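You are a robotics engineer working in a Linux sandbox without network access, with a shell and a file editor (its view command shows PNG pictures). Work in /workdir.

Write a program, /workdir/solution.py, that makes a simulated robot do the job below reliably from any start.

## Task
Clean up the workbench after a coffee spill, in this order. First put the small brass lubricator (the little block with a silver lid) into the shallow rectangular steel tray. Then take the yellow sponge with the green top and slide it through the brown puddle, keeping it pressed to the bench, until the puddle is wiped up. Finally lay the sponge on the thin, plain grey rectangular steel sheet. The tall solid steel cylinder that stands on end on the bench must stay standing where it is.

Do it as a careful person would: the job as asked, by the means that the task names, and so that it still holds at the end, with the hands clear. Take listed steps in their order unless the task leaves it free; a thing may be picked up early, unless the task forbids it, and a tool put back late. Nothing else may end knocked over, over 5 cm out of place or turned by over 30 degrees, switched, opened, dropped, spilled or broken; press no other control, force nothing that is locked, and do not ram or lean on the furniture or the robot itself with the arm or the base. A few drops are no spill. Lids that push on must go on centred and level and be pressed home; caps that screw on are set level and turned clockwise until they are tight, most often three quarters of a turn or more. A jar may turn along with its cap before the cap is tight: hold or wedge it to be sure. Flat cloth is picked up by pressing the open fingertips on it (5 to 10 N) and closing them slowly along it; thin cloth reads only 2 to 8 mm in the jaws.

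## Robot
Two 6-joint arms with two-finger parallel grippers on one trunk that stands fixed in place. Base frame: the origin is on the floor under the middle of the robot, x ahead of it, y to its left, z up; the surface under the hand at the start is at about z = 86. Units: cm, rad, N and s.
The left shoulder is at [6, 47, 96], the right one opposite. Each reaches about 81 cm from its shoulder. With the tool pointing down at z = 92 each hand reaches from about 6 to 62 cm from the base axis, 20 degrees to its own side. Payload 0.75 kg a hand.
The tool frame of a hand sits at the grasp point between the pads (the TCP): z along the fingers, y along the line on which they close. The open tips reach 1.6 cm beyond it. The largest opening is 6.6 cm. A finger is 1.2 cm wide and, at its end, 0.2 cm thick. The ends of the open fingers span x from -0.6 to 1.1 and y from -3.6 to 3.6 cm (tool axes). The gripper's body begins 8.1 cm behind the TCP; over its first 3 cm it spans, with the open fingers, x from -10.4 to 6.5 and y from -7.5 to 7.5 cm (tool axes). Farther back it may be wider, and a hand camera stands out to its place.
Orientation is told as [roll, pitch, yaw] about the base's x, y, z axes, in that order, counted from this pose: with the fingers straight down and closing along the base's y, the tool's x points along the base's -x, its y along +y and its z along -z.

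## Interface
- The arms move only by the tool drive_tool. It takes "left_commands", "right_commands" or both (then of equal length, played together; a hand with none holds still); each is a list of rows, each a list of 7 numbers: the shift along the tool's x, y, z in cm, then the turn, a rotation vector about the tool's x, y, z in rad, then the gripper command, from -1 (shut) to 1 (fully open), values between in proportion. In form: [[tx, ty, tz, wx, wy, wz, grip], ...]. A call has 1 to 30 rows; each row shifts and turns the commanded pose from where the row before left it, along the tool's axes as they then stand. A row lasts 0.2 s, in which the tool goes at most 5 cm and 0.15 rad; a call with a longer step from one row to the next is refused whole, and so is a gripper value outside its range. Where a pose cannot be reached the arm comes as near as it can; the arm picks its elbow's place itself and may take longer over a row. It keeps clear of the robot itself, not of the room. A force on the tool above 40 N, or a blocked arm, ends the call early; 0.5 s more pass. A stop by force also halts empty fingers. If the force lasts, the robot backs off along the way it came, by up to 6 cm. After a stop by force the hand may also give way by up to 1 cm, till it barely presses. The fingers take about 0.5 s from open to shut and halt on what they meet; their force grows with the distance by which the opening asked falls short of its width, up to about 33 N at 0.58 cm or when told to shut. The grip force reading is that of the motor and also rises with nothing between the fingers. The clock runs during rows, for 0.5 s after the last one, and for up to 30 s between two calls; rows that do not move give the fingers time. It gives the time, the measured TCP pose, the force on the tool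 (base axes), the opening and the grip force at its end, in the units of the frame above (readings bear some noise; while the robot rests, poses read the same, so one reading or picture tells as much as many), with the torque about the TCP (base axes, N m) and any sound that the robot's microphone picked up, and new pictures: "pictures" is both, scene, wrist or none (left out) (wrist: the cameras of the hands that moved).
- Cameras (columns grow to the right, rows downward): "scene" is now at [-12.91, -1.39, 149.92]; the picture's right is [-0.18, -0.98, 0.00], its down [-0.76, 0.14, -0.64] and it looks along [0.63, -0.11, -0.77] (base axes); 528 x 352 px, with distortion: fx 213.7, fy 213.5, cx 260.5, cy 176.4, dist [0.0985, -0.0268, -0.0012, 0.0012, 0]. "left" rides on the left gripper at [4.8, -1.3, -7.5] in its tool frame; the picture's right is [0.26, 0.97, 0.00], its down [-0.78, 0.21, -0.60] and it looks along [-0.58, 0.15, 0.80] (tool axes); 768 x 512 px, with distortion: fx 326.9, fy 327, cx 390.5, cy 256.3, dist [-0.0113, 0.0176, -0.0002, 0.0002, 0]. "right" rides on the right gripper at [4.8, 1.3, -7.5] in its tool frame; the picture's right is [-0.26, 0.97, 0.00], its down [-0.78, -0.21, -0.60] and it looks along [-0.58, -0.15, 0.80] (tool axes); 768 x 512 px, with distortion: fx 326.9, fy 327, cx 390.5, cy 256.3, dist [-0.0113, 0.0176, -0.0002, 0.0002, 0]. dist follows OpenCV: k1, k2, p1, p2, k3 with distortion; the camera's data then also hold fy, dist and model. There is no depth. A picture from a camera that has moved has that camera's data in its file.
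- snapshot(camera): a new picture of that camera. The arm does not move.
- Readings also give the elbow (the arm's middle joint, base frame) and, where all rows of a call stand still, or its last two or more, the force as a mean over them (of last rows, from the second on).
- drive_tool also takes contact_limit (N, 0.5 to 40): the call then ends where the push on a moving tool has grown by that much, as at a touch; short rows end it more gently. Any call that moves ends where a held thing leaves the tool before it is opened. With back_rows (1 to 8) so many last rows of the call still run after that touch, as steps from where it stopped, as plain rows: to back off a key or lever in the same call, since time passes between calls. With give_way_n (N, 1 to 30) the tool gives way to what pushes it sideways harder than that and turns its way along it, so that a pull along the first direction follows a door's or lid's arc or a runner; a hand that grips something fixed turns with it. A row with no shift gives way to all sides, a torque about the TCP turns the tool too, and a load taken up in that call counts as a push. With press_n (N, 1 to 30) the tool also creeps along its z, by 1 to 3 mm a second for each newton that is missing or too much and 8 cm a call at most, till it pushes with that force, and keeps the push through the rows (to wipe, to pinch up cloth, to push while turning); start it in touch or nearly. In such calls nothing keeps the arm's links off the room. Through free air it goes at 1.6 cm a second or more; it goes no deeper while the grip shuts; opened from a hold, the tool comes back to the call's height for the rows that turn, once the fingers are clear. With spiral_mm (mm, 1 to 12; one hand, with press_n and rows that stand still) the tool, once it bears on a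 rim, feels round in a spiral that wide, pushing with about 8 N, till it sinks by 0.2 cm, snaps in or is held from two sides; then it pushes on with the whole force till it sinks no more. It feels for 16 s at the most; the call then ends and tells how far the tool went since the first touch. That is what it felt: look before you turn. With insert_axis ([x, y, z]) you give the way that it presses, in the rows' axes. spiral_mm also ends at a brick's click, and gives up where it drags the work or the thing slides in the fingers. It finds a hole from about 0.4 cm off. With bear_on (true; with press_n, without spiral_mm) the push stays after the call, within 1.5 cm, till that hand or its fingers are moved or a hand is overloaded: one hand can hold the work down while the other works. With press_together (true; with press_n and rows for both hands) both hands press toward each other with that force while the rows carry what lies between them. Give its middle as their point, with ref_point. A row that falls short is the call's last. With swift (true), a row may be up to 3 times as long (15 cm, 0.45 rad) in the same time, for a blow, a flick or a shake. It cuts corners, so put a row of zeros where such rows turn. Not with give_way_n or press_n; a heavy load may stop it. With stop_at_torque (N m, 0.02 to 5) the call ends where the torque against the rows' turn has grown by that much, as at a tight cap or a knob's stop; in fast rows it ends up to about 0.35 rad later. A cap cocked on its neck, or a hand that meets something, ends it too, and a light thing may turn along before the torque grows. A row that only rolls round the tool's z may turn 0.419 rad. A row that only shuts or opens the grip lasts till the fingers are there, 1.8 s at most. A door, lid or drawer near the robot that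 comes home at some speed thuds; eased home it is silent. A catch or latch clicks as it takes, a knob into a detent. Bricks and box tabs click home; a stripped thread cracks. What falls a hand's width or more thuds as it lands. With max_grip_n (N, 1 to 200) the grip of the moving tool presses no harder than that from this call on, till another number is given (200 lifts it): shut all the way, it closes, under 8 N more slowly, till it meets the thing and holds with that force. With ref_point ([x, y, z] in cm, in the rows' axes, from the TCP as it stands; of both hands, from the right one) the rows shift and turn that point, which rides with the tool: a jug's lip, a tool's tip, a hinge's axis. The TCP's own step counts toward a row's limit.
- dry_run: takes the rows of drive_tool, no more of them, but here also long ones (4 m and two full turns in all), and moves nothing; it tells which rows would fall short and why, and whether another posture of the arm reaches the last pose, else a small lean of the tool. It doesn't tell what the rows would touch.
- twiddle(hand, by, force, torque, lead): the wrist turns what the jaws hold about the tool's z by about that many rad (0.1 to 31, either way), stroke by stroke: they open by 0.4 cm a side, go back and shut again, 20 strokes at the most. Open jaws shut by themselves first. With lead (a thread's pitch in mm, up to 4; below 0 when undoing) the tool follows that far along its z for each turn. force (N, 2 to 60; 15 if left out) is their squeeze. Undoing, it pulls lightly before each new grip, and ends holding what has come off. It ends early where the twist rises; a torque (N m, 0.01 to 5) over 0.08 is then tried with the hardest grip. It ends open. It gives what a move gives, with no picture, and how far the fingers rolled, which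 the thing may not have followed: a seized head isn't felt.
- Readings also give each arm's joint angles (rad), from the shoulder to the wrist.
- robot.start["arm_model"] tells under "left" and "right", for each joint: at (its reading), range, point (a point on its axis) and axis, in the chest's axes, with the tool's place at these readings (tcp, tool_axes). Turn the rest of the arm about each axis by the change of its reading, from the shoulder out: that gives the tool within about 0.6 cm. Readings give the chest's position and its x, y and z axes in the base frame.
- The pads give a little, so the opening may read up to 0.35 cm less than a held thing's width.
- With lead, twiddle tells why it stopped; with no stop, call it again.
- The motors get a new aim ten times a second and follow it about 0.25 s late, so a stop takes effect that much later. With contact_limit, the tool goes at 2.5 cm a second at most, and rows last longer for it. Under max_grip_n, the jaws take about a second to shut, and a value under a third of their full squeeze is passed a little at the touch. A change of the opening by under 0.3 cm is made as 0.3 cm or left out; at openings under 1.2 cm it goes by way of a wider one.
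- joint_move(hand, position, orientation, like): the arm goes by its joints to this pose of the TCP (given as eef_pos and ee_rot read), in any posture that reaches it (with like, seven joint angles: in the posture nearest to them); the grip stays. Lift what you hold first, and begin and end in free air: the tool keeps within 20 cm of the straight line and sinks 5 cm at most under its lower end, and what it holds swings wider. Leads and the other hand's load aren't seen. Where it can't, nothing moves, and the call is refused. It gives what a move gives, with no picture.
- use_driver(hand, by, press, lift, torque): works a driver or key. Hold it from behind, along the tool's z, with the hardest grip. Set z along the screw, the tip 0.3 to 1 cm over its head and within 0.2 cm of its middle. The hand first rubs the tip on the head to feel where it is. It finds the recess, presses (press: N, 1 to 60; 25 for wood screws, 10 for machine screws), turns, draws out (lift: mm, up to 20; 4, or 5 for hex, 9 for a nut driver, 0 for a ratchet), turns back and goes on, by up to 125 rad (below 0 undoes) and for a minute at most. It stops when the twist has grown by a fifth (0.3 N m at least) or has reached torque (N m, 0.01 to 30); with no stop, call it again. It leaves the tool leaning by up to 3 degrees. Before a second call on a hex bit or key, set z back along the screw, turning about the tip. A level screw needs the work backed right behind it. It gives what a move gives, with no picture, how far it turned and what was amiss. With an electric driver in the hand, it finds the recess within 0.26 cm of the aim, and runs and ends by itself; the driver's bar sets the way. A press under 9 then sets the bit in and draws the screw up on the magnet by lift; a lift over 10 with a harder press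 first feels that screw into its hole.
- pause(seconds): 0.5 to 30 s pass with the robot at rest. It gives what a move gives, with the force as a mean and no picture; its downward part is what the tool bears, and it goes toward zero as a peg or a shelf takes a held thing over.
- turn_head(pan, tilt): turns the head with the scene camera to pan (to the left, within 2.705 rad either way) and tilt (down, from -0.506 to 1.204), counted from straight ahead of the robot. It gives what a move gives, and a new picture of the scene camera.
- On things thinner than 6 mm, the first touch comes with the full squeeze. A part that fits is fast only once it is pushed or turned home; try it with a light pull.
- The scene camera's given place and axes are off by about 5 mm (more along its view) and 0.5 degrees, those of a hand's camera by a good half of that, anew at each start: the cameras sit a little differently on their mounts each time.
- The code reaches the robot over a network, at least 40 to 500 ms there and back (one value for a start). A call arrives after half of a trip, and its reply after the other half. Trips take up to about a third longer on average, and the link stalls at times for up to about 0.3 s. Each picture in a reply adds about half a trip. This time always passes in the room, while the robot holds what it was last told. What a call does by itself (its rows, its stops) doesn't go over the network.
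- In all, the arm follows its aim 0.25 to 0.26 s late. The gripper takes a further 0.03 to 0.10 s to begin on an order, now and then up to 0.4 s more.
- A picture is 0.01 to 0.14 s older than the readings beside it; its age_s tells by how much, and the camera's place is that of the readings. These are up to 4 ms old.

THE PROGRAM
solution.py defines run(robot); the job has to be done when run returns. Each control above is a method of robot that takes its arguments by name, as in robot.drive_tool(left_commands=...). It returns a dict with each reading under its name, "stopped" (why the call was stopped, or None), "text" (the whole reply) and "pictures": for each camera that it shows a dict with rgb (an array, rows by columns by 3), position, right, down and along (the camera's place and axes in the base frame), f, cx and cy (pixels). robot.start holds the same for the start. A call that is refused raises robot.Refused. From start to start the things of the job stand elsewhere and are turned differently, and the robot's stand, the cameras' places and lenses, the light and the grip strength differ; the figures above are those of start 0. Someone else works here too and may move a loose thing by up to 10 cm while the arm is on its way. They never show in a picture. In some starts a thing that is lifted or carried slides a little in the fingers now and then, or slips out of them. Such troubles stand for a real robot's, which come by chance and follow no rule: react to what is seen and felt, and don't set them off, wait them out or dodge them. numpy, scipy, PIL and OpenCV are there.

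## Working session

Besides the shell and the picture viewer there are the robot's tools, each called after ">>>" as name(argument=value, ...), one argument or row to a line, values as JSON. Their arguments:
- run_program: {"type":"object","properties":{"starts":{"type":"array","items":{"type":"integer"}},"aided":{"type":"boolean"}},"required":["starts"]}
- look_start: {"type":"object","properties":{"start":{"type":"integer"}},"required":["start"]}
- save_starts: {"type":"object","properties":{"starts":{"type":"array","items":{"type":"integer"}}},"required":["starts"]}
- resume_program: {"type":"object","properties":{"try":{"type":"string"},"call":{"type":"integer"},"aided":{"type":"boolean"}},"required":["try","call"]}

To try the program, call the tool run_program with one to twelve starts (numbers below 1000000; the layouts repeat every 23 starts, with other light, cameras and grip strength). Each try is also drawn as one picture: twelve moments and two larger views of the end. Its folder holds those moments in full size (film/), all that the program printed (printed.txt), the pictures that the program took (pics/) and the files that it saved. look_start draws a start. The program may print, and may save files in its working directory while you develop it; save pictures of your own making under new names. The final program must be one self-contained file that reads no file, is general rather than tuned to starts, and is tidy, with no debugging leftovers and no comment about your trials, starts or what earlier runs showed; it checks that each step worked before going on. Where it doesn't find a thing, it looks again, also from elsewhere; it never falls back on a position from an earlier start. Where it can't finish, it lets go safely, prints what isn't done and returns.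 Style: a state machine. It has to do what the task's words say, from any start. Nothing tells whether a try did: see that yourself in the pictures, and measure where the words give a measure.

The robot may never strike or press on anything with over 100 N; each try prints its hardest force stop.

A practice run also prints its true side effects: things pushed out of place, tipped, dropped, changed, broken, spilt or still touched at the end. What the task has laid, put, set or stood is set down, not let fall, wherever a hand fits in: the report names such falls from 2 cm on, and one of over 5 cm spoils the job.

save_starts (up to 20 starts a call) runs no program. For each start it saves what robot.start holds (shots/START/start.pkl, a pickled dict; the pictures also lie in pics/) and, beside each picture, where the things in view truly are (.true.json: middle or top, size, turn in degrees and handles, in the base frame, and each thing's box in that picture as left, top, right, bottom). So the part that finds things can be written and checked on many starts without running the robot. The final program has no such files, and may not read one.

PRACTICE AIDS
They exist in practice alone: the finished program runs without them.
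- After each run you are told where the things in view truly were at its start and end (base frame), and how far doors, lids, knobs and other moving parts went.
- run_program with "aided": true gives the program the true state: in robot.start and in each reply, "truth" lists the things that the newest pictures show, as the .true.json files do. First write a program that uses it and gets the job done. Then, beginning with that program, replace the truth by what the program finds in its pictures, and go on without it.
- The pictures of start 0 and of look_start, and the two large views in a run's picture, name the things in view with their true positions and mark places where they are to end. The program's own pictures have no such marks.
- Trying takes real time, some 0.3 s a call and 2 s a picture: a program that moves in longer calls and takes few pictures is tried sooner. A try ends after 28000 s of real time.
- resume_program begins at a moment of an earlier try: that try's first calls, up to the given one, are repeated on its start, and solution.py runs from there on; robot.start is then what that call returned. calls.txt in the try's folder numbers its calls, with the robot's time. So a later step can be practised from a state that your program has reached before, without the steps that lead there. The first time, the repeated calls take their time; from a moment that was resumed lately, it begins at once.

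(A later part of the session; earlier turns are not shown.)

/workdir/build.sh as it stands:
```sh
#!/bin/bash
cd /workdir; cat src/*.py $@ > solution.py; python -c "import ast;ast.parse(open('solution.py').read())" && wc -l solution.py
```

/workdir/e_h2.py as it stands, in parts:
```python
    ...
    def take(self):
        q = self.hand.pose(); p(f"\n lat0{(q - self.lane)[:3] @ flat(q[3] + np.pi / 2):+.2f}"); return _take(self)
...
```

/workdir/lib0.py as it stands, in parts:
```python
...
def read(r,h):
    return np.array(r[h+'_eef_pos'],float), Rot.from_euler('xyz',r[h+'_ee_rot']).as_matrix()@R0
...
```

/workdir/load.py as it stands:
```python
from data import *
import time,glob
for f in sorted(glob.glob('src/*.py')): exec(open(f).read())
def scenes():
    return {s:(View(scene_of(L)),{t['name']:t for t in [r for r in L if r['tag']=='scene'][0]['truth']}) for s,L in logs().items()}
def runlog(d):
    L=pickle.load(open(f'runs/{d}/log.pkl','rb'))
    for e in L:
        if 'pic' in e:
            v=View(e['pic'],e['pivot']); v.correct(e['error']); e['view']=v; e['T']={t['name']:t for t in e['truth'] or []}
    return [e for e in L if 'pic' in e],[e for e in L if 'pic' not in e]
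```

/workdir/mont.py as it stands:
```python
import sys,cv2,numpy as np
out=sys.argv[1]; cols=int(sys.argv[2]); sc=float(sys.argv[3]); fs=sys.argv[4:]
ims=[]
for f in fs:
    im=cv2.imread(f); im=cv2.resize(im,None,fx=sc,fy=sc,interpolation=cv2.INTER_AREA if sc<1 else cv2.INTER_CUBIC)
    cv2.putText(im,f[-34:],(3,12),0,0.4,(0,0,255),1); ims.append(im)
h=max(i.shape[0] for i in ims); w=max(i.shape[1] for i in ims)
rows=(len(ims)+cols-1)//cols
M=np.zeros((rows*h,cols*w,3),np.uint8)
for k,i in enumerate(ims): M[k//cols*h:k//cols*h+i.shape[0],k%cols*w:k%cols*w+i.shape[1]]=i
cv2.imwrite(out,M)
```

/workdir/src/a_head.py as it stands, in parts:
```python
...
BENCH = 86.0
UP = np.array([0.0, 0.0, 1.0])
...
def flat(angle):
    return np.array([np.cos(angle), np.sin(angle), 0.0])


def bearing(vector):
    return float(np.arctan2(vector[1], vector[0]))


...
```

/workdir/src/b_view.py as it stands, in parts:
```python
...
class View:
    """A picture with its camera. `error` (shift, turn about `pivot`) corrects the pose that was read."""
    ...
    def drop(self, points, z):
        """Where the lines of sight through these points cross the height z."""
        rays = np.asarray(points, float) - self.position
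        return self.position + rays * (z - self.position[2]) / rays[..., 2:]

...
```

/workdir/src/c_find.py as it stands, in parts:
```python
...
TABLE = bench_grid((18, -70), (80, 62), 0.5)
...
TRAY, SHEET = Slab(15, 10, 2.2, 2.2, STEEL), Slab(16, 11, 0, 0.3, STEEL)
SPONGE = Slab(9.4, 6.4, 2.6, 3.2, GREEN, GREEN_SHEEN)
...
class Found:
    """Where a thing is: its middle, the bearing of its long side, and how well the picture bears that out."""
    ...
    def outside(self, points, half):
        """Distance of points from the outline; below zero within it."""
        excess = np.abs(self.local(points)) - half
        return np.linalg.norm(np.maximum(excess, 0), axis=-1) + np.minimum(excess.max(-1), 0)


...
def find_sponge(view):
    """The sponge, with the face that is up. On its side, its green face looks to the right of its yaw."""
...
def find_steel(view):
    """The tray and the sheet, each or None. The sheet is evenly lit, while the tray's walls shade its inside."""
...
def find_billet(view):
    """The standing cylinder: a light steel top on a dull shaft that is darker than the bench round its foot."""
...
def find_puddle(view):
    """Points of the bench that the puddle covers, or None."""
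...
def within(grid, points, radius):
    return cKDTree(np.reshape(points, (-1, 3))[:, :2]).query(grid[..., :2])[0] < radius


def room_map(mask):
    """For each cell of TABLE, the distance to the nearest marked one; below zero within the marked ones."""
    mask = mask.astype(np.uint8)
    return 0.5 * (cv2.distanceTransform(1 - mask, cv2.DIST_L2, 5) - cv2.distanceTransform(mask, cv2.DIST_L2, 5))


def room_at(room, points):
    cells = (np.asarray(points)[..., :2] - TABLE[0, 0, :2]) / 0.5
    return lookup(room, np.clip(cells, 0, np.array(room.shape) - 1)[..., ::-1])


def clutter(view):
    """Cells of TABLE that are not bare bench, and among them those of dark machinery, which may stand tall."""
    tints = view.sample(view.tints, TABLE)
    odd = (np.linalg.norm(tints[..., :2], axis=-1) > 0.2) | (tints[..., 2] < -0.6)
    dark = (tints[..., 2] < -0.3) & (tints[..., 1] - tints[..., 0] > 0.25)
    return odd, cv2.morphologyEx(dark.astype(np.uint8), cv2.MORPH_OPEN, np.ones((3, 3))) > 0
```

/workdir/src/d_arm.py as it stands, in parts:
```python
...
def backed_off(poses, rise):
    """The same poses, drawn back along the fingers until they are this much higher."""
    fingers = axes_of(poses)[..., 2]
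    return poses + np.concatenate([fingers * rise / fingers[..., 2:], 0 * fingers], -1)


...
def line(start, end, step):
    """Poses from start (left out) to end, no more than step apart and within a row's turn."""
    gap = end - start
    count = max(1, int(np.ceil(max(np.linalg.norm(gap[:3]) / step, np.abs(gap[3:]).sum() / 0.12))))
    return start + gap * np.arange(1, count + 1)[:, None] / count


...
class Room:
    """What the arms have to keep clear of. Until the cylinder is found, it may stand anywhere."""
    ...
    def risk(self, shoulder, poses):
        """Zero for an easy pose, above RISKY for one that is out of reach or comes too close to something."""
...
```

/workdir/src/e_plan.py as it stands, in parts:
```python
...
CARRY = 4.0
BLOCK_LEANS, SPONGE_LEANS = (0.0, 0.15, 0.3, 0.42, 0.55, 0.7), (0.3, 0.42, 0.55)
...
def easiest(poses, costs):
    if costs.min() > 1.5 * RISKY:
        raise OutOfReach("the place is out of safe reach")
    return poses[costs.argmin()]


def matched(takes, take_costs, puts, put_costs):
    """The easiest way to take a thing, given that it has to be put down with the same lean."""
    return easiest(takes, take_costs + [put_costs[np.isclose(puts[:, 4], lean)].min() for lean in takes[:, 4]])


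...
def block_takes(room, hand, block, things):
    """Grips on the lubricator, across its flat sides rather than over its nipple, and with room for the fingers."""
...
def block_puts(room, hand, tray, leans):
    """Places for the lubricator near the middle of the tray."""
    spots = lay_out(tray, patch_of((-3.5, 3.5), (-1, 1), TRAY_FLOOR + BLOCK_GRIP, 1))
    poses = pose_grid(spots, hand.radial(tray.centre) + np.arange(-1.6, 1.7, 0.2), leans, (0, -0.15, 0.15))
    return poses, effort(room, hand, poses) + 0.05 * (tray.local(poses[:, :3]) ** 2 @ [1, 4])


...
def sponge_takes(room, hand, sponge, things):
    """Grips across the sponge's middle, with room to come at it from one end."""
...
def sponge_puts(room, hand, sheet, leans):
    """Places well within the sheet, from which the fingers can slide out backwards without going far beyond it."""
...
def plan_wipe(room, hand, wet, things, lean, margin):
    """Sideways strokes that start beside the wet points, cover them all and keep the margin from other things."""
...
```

```bash
cd /workdir && cat > t49.py <<'EOF'
exec(open('load.py').read())
from multiprocessing import Pool
import types
S=pickle.load(open('sceneviews.pkl','rb'))[:23]
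def hand(y):
    h=types.SimpleNamespace(shoulder=np.array([6.,y,96.])); h.radial=lambda p: bearing(np.asarray(p)[:3]-h.shoulder); return h
Rh,Lh=hand(-47),hand(47)
def options(room,h,start,goal,cruise,step=2.0):
    across=np.r_[np.cross(UP,flat(bearing(goal-start))),0,0,0]; out={}
    for extra,detour in itertools.product((0,3,7,13,20),(0,5,-5,10,-10,16,-16)):
        first,last=(backed_off(end,max(0,cruise+extra-end[2])) for end in (start,goal))
        stops=[start,first,(first+last)/2+detour*across,last,goal]
        path=np.concatenate([line(a,b,step) for a,b in zip(stops,stops[1:]) if np.abs(a-b).max()>0.05]+[goal[None]])
        out[extra,detour]=room.risk(h.shoulder,path).max()
    return out
def one(a):
    name,pic,truth=a; T={t['name']:t for t in truth}; v=View(pic); rng=np.random.default_rng(1)
    tray,sheet=find_steel(v); billet=find_billet(v); sp=find_sponge(v); pu=find_puddle(v); odd,dark=clutter(v)
    room=Room(billet,dark&(tray.outside(TABLE,TRAY.half)>2.5)&(TABLE[...,0]>35))
    off=np.minimum(*(sp.outside(v.drop(TABLE,z),SPONGE.half) for z in (BENCH,SPONGE.high))); things=odd&(off>1.2)&~within(TABLE,pu,1.2)
    b0=np.array(T['brass lubricator']['centre']); o=[]
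    puts=block_puts(room,Rh,tray,BLOCK_LEANS)
    for k in range(9):
        b=Found(b0+(k>0)*7*flat(k*np.pi/4),rng.uniform(0,6),0)
        th=room_map(things&~within(TABLE,b0+[1,0,0],3.2))
        if k and not (room_at(th,b.centre[None])[0]>2.5 and b.centre[0]>23): continue
        try: take=matched(*block_takes(room,Rh,b,th),*puts)
        except Setback: continue
        put=easiest(*block_puts(room,Rh,tray,take[4:5]))
        s=backed_off(take,CARRY); g=backed_off(put,s[2]-put[2])
        op=options(room,Rh,s,g,s[2]-0.5)
        best=min(op,key=lambda k:op[k]+0.4*k[0]+0.05*abs(k[1]))
        if best[0]:
            low=min((k for k in op if k[0]==0),key=op.get)
            o.append(f'[{k} {best} {op[best]:.1f} low {low[1]} {op[low]:.1f}]')
    sputs=sponge_puts(room,Lh,sheet,SPONGE_LEANS); take=matched(*sponge_takes(room,Lh,sp,room_map(things)),*sputs)
    path=plan_wipe(room,Lh,pu,room_map(things),take[4],0.8); put=easiest(*sponge_puts(room,Lh,sheet,take[4:5]))
    for s,g in ((take,path[0]),(path[-1],put)):
        s=backed_off(s,CARRY); g=backed_off(g,s[2]-g[2]); op=options(room,Lh,s,g,s[2]-0.5)
        best=min(op,key=lambda k:op[k]+0.4*k[0]+0.05*abs(k[1]))
        if best[0]:
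            low=min((k for k in op if k[0]==0),key=op.get)
            o.append(f'[sponge {best} {op[best]:.1f} low {low[1]} {op[low]:.1f}]')
    return name,billet.centre[:2].round(),o
with Pool(2) as P:
    for r in P.map(one,S):
        if r[2]: print(r[0],r[1],*r[2])
EOF
timeout 550 python t49.py
```

```text
L5 [ 41. -30.] [5 (7, 5) 0.6 low 10 4.5]
L11 [ 44. -22.] [0 (7, 5) 2.0 low 10 10.9] [1 (7, 0) 2.6 low 5 8.5] [2 (7, 0) 3.9 low 5 10.6] [3 (7, 0) 4.5 low 0 10.4] [4 (7, 5) 4.0 low 10 10.9] [5 (13, 5) 2.1 low 16 13.2] [6 (3, 0) 7.8 low 5 9.9] [7 (3, 10) 9.3 low 10 14.3] [8 (7, 0) 2.5 low 5 7.6]
```

```bash
cd /workdir && ./build.sh && grep -n "open(\|pickle\|truth\|import " solution.py; python -m pyflakes solution.py 2>&1 | head; awk 'length>120' solution.py | wc -l
```

```text
1411 solution.py
2:import collections
3:import functools
4:import itertools
6:import cv2
7:import numpy as np
8:from scipy.optimize import least_squares
9:from scipy.spatial import cKDTree
10:from scipy.spatial.transform import Rotation
python3.13: No module named pyflakes
0
```

>>> run_program(
  starts=[200],
)

```text
start 200: the program ran to its end; ended at 204 s after 175 calls; force stops 0; side effects: none; picture: runs/038_start200/film.png
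truly, at the start (base frame, cm): brass lubricator middle [43.7, -14.6, 87.5], turned -91.0 degrees; steel parts tray middle [65.8, -29.5, 87.1], turned 69.0 degrees; sponge middle [33.6, 18.9, 87.6]; steel tender panel middle [60.0, 14.0, 86.1], turned -90.0 degrees; steel billet middle [50.1, -51.2, 93.0], turned 155.0 degrees; 15 mm spanner middle [57.0, -4.5, 86.4], turned -88.0 degrees; sanding block middle [60.5, 29.5, 87.5], turned -2.0 degrees
truly, at the end (base frame, cm): brass lubricator middle [66.4, -28.6, 87.9], turned -85.0 degrees; steel parts tray middle [65.8, -29.5, 87.1], turned 69.0 degrees; sponge middle [59.8, 15.8, 87.9]; steel tender panel middle [60.0, 14.0, 86.1], turned -90.0 degrees; steel billet middle [50.1, -51.2, 93.0], turned 155.0 degrees; hammer middle [56.5, 66.0, 87.6], turned -88.0 degrees; mesh rig crank middle [66.0, -44.1, 90.0], turned to 0.0 degrees (shut 0.0, open 360.0); sanding block middle [60.5, 29.5, 87.5], turned -2.0 degrees; bronze bush middle [68.0, 47.0, 88.2], slid to 0.0 (shut 0.0, open 1.3); gear with a started bush middle [68.0, 47.0, 87.0], turned -90.0 degrees; gear with a started bush middle [68.0, 38.0, 87.0], turned -90.0 degrees
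truly, parts that move: bronze bush slides from 0 (shut) to 13 (open) mm: 0 at the start, 0 to 0 on the way, 0 at the end; mesh rig crank turns from 0 (shut) to 360 (open) degrees: 0 at the start, 0 to 0 on the way, 0 at the end; top tool chest drawer slides from 0 (shut) to 375 (open) mm: 0 at the start, 0 to 0 on the way, 0 at the end; second tool chest drawer slides from 0 (shut) to 375 (open) mm: 0 at the start, 0 to 0 on the way, 0 at the end; pump ram slides from 0 (shut) to 32 (open) mm: 0 at the start, 0 to 0 on the way, 0 at the end; test pump lever turns from 0 (shut) to 40 (open) degrees: -0 at the start, -0 to -0 on the way, -0 at the end; let-off valve turns from 0 (shut) to 90 (open) degrees: 0 at the start, 0 to 0 on the way, 0 at the end; gauge lifting knob slides from 0 (shut) to 24 (open) mm: -0 at the start, -0 to -0 on the way, -0 at the end
```

View /workdir/runs/038_start200/film.png

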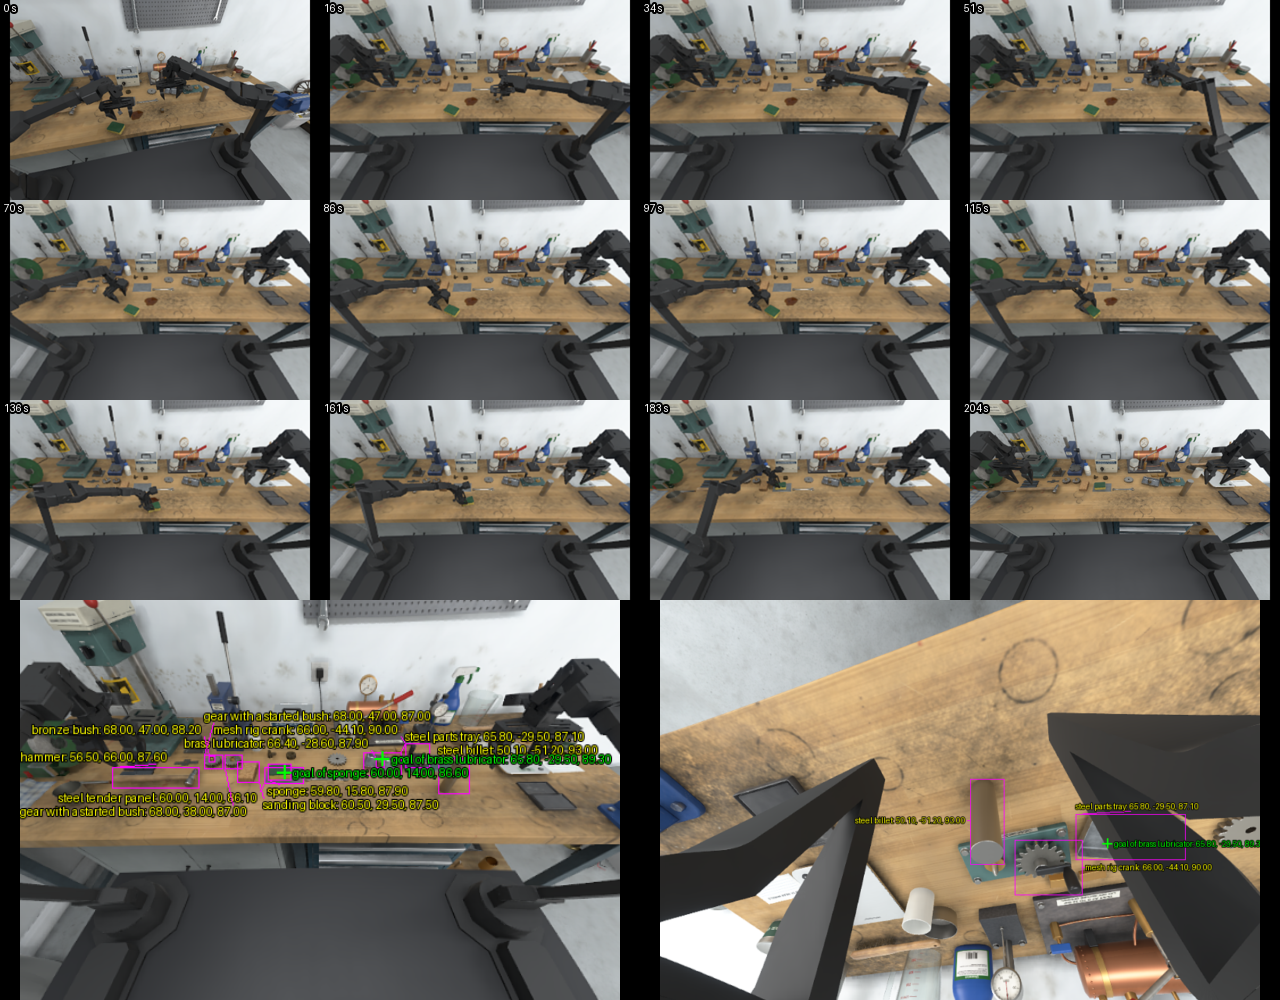

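```bash
cd /workdir && ls runs/038_start200 runs/038_start200/pics runs/038_start200/film; cat runs/038_start200/printed.txt; grep -n "collections" solution.py; python - <<'EOF'
import ast,re
src=open('solution.py').read(); t=ast.parse(src)
names=set()
for n in ast.walk(t):
    if isinstance(n,(ast.FunctionDef,ast.ClassDef)): names.add(n.name)
    if isinstance(n,ast.Name) and isinstance(n.ctx,ast.Store): names.add(n.id)
    if isinstance(n,ast.Attribute) and isinstance(n.ctx,ast.Store): names.add(n.attr)
    if isinstance(n,ast.alias): names.add(n.asname or n.name)
print([n for n in names if len(re.findall(r'\b'+re.escape(n)+r'\b',src))<2])
EOF
```

```text
runs/038_start200:
calls.txt
film
film.png
pics
printed.txt
solution.py

runs/038_start200/film:
00_0s.png
01_16s.png
02_34s.png
03_51s.png
04_70s.png
05_86s.png
06_97s.png
07_115s.png
08_136s.png
09_161s.png
10_183s.png
11_204s.png

runs/038_start200/pics:
000_left.json
000_left.png
000_right.json
000_right.png
000_scene.json
000_scene.png
004_scene.json
004_scene.png
006_right.json
006_right.png
009_right.json
009_right.png
011_right.json
011_right.png
031_right.json
031_right.png
032_scene.json
032_scene.png
051_right.json
051_right.png
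053_scene.json
053_scene.png
055_left.json
055_left.png
058_left.json
058_left.png
060_left.json
060_left.png
068_left.json
068_left.png
071_left.json
071_left.png
073_left.json
073_left.png
077_left.json
077_left.png
082_left.json
082_left.png
087_left.json
087_left.png
089_left.json
089_left.png
091_left.json
091_left.png
096_left.json
096_left.png
098_left.json
098_left.png
101_left.json
101_left.png
104_left.json
104_left.png
108_left.json
108_left.png
110_left.json
110_left.png
113_left.json
113_left.png
115_left.json
115_left.png
117_left.json
117_left.png
119_left.json
119_left.png
176_scene.json
176_scene.png
194_left.json
194_left.png
200_scene.json
200_scene.png
2:import collections
['collections']
```

```bash
cd /workdir && sed -i '/^import collections$/d' src/a_head.py && ./build.sh && head -12 solution.py && md5sum solution.py && cat runs/038_start200/pics/004_scene.json | head -c 900; echo; grep -n "def topview\|def tile" -A8 data.py dev.py mont.py | head -40; head -5 runs/038_start200/calls.txt
```

```text
1410 solution.py
"""Clean up a coffee spill: lubricator into the tray, wipe the puddle, sponge onto the sheet."""
import functools
import itertools

import cv2
import numpy as np
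from scipy.optimize import least_squares
from scipy.spatial import cKDTree
from scipy.spatial.transform import Rotation

BENCH = 86.0
UP = np.array([0.0, 0.0, 1.0])
ae60f17735a564dd5f622c8c8776a0b4  solution.py
{"position": [-12.65, 0.0, 150.13], "right": [0.0001, -1.0, 0.0], "down": [-0.7506, -0.0001, -0.6607], "along": [0.6607, 0.0001, -0.7506], "f": 191.2, "cx": 260.5, "cy": 176.4, "fy": 191.1, "dist": [0.0985, -0.0268, -0.0012, 0.0012, 0], "model": "radial", "age_s": 0.032}
data.py:10:def topview(v,lo,hi,step,z=86,img=None):
data.py-11-    from numpy import stack,meshgrid,arange
data.py-12-    X,Y=meshgrid(arange(hi[0],lo[0],-step),arange(hi[1],lo[1],-step),indexing='ij')
data.py-13-    return v.sample(v.rgb if img is None else img,stack([X,Y,np.full(X.shape,float(z))],-1))
data.py:14:def tile(ims,cols,f='v/m1.png'):
data.py-15-    ims=[np.clip(i,0,255).astype(np.uint8) for i in ims]
data.py-16-    ims=[i if i.ndim==3 else np.dstack([i]*3) for i in ims]
data.py-17-    while len(ims)%cols: ims.append(ims[0]*0)
data.py-18-    cv2.imwrite(f,np.vstack([np.hstack(ims[i:i+cols]) for i in range(0,len(ims),cols)])[...,::-1])
data.py-19-def handviews(View):
data.py-20-    out={}
data.py-21-    for s,d in pickle.load(open('hv.pkl','rb')).items():
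data.py-22-        vs=[]
1 3.5 s drive_tool
2 6.6 s drive_tool
3 7.8 s turn_head
4 12.2 s drive_tool
5 12.3 s snapshot
```

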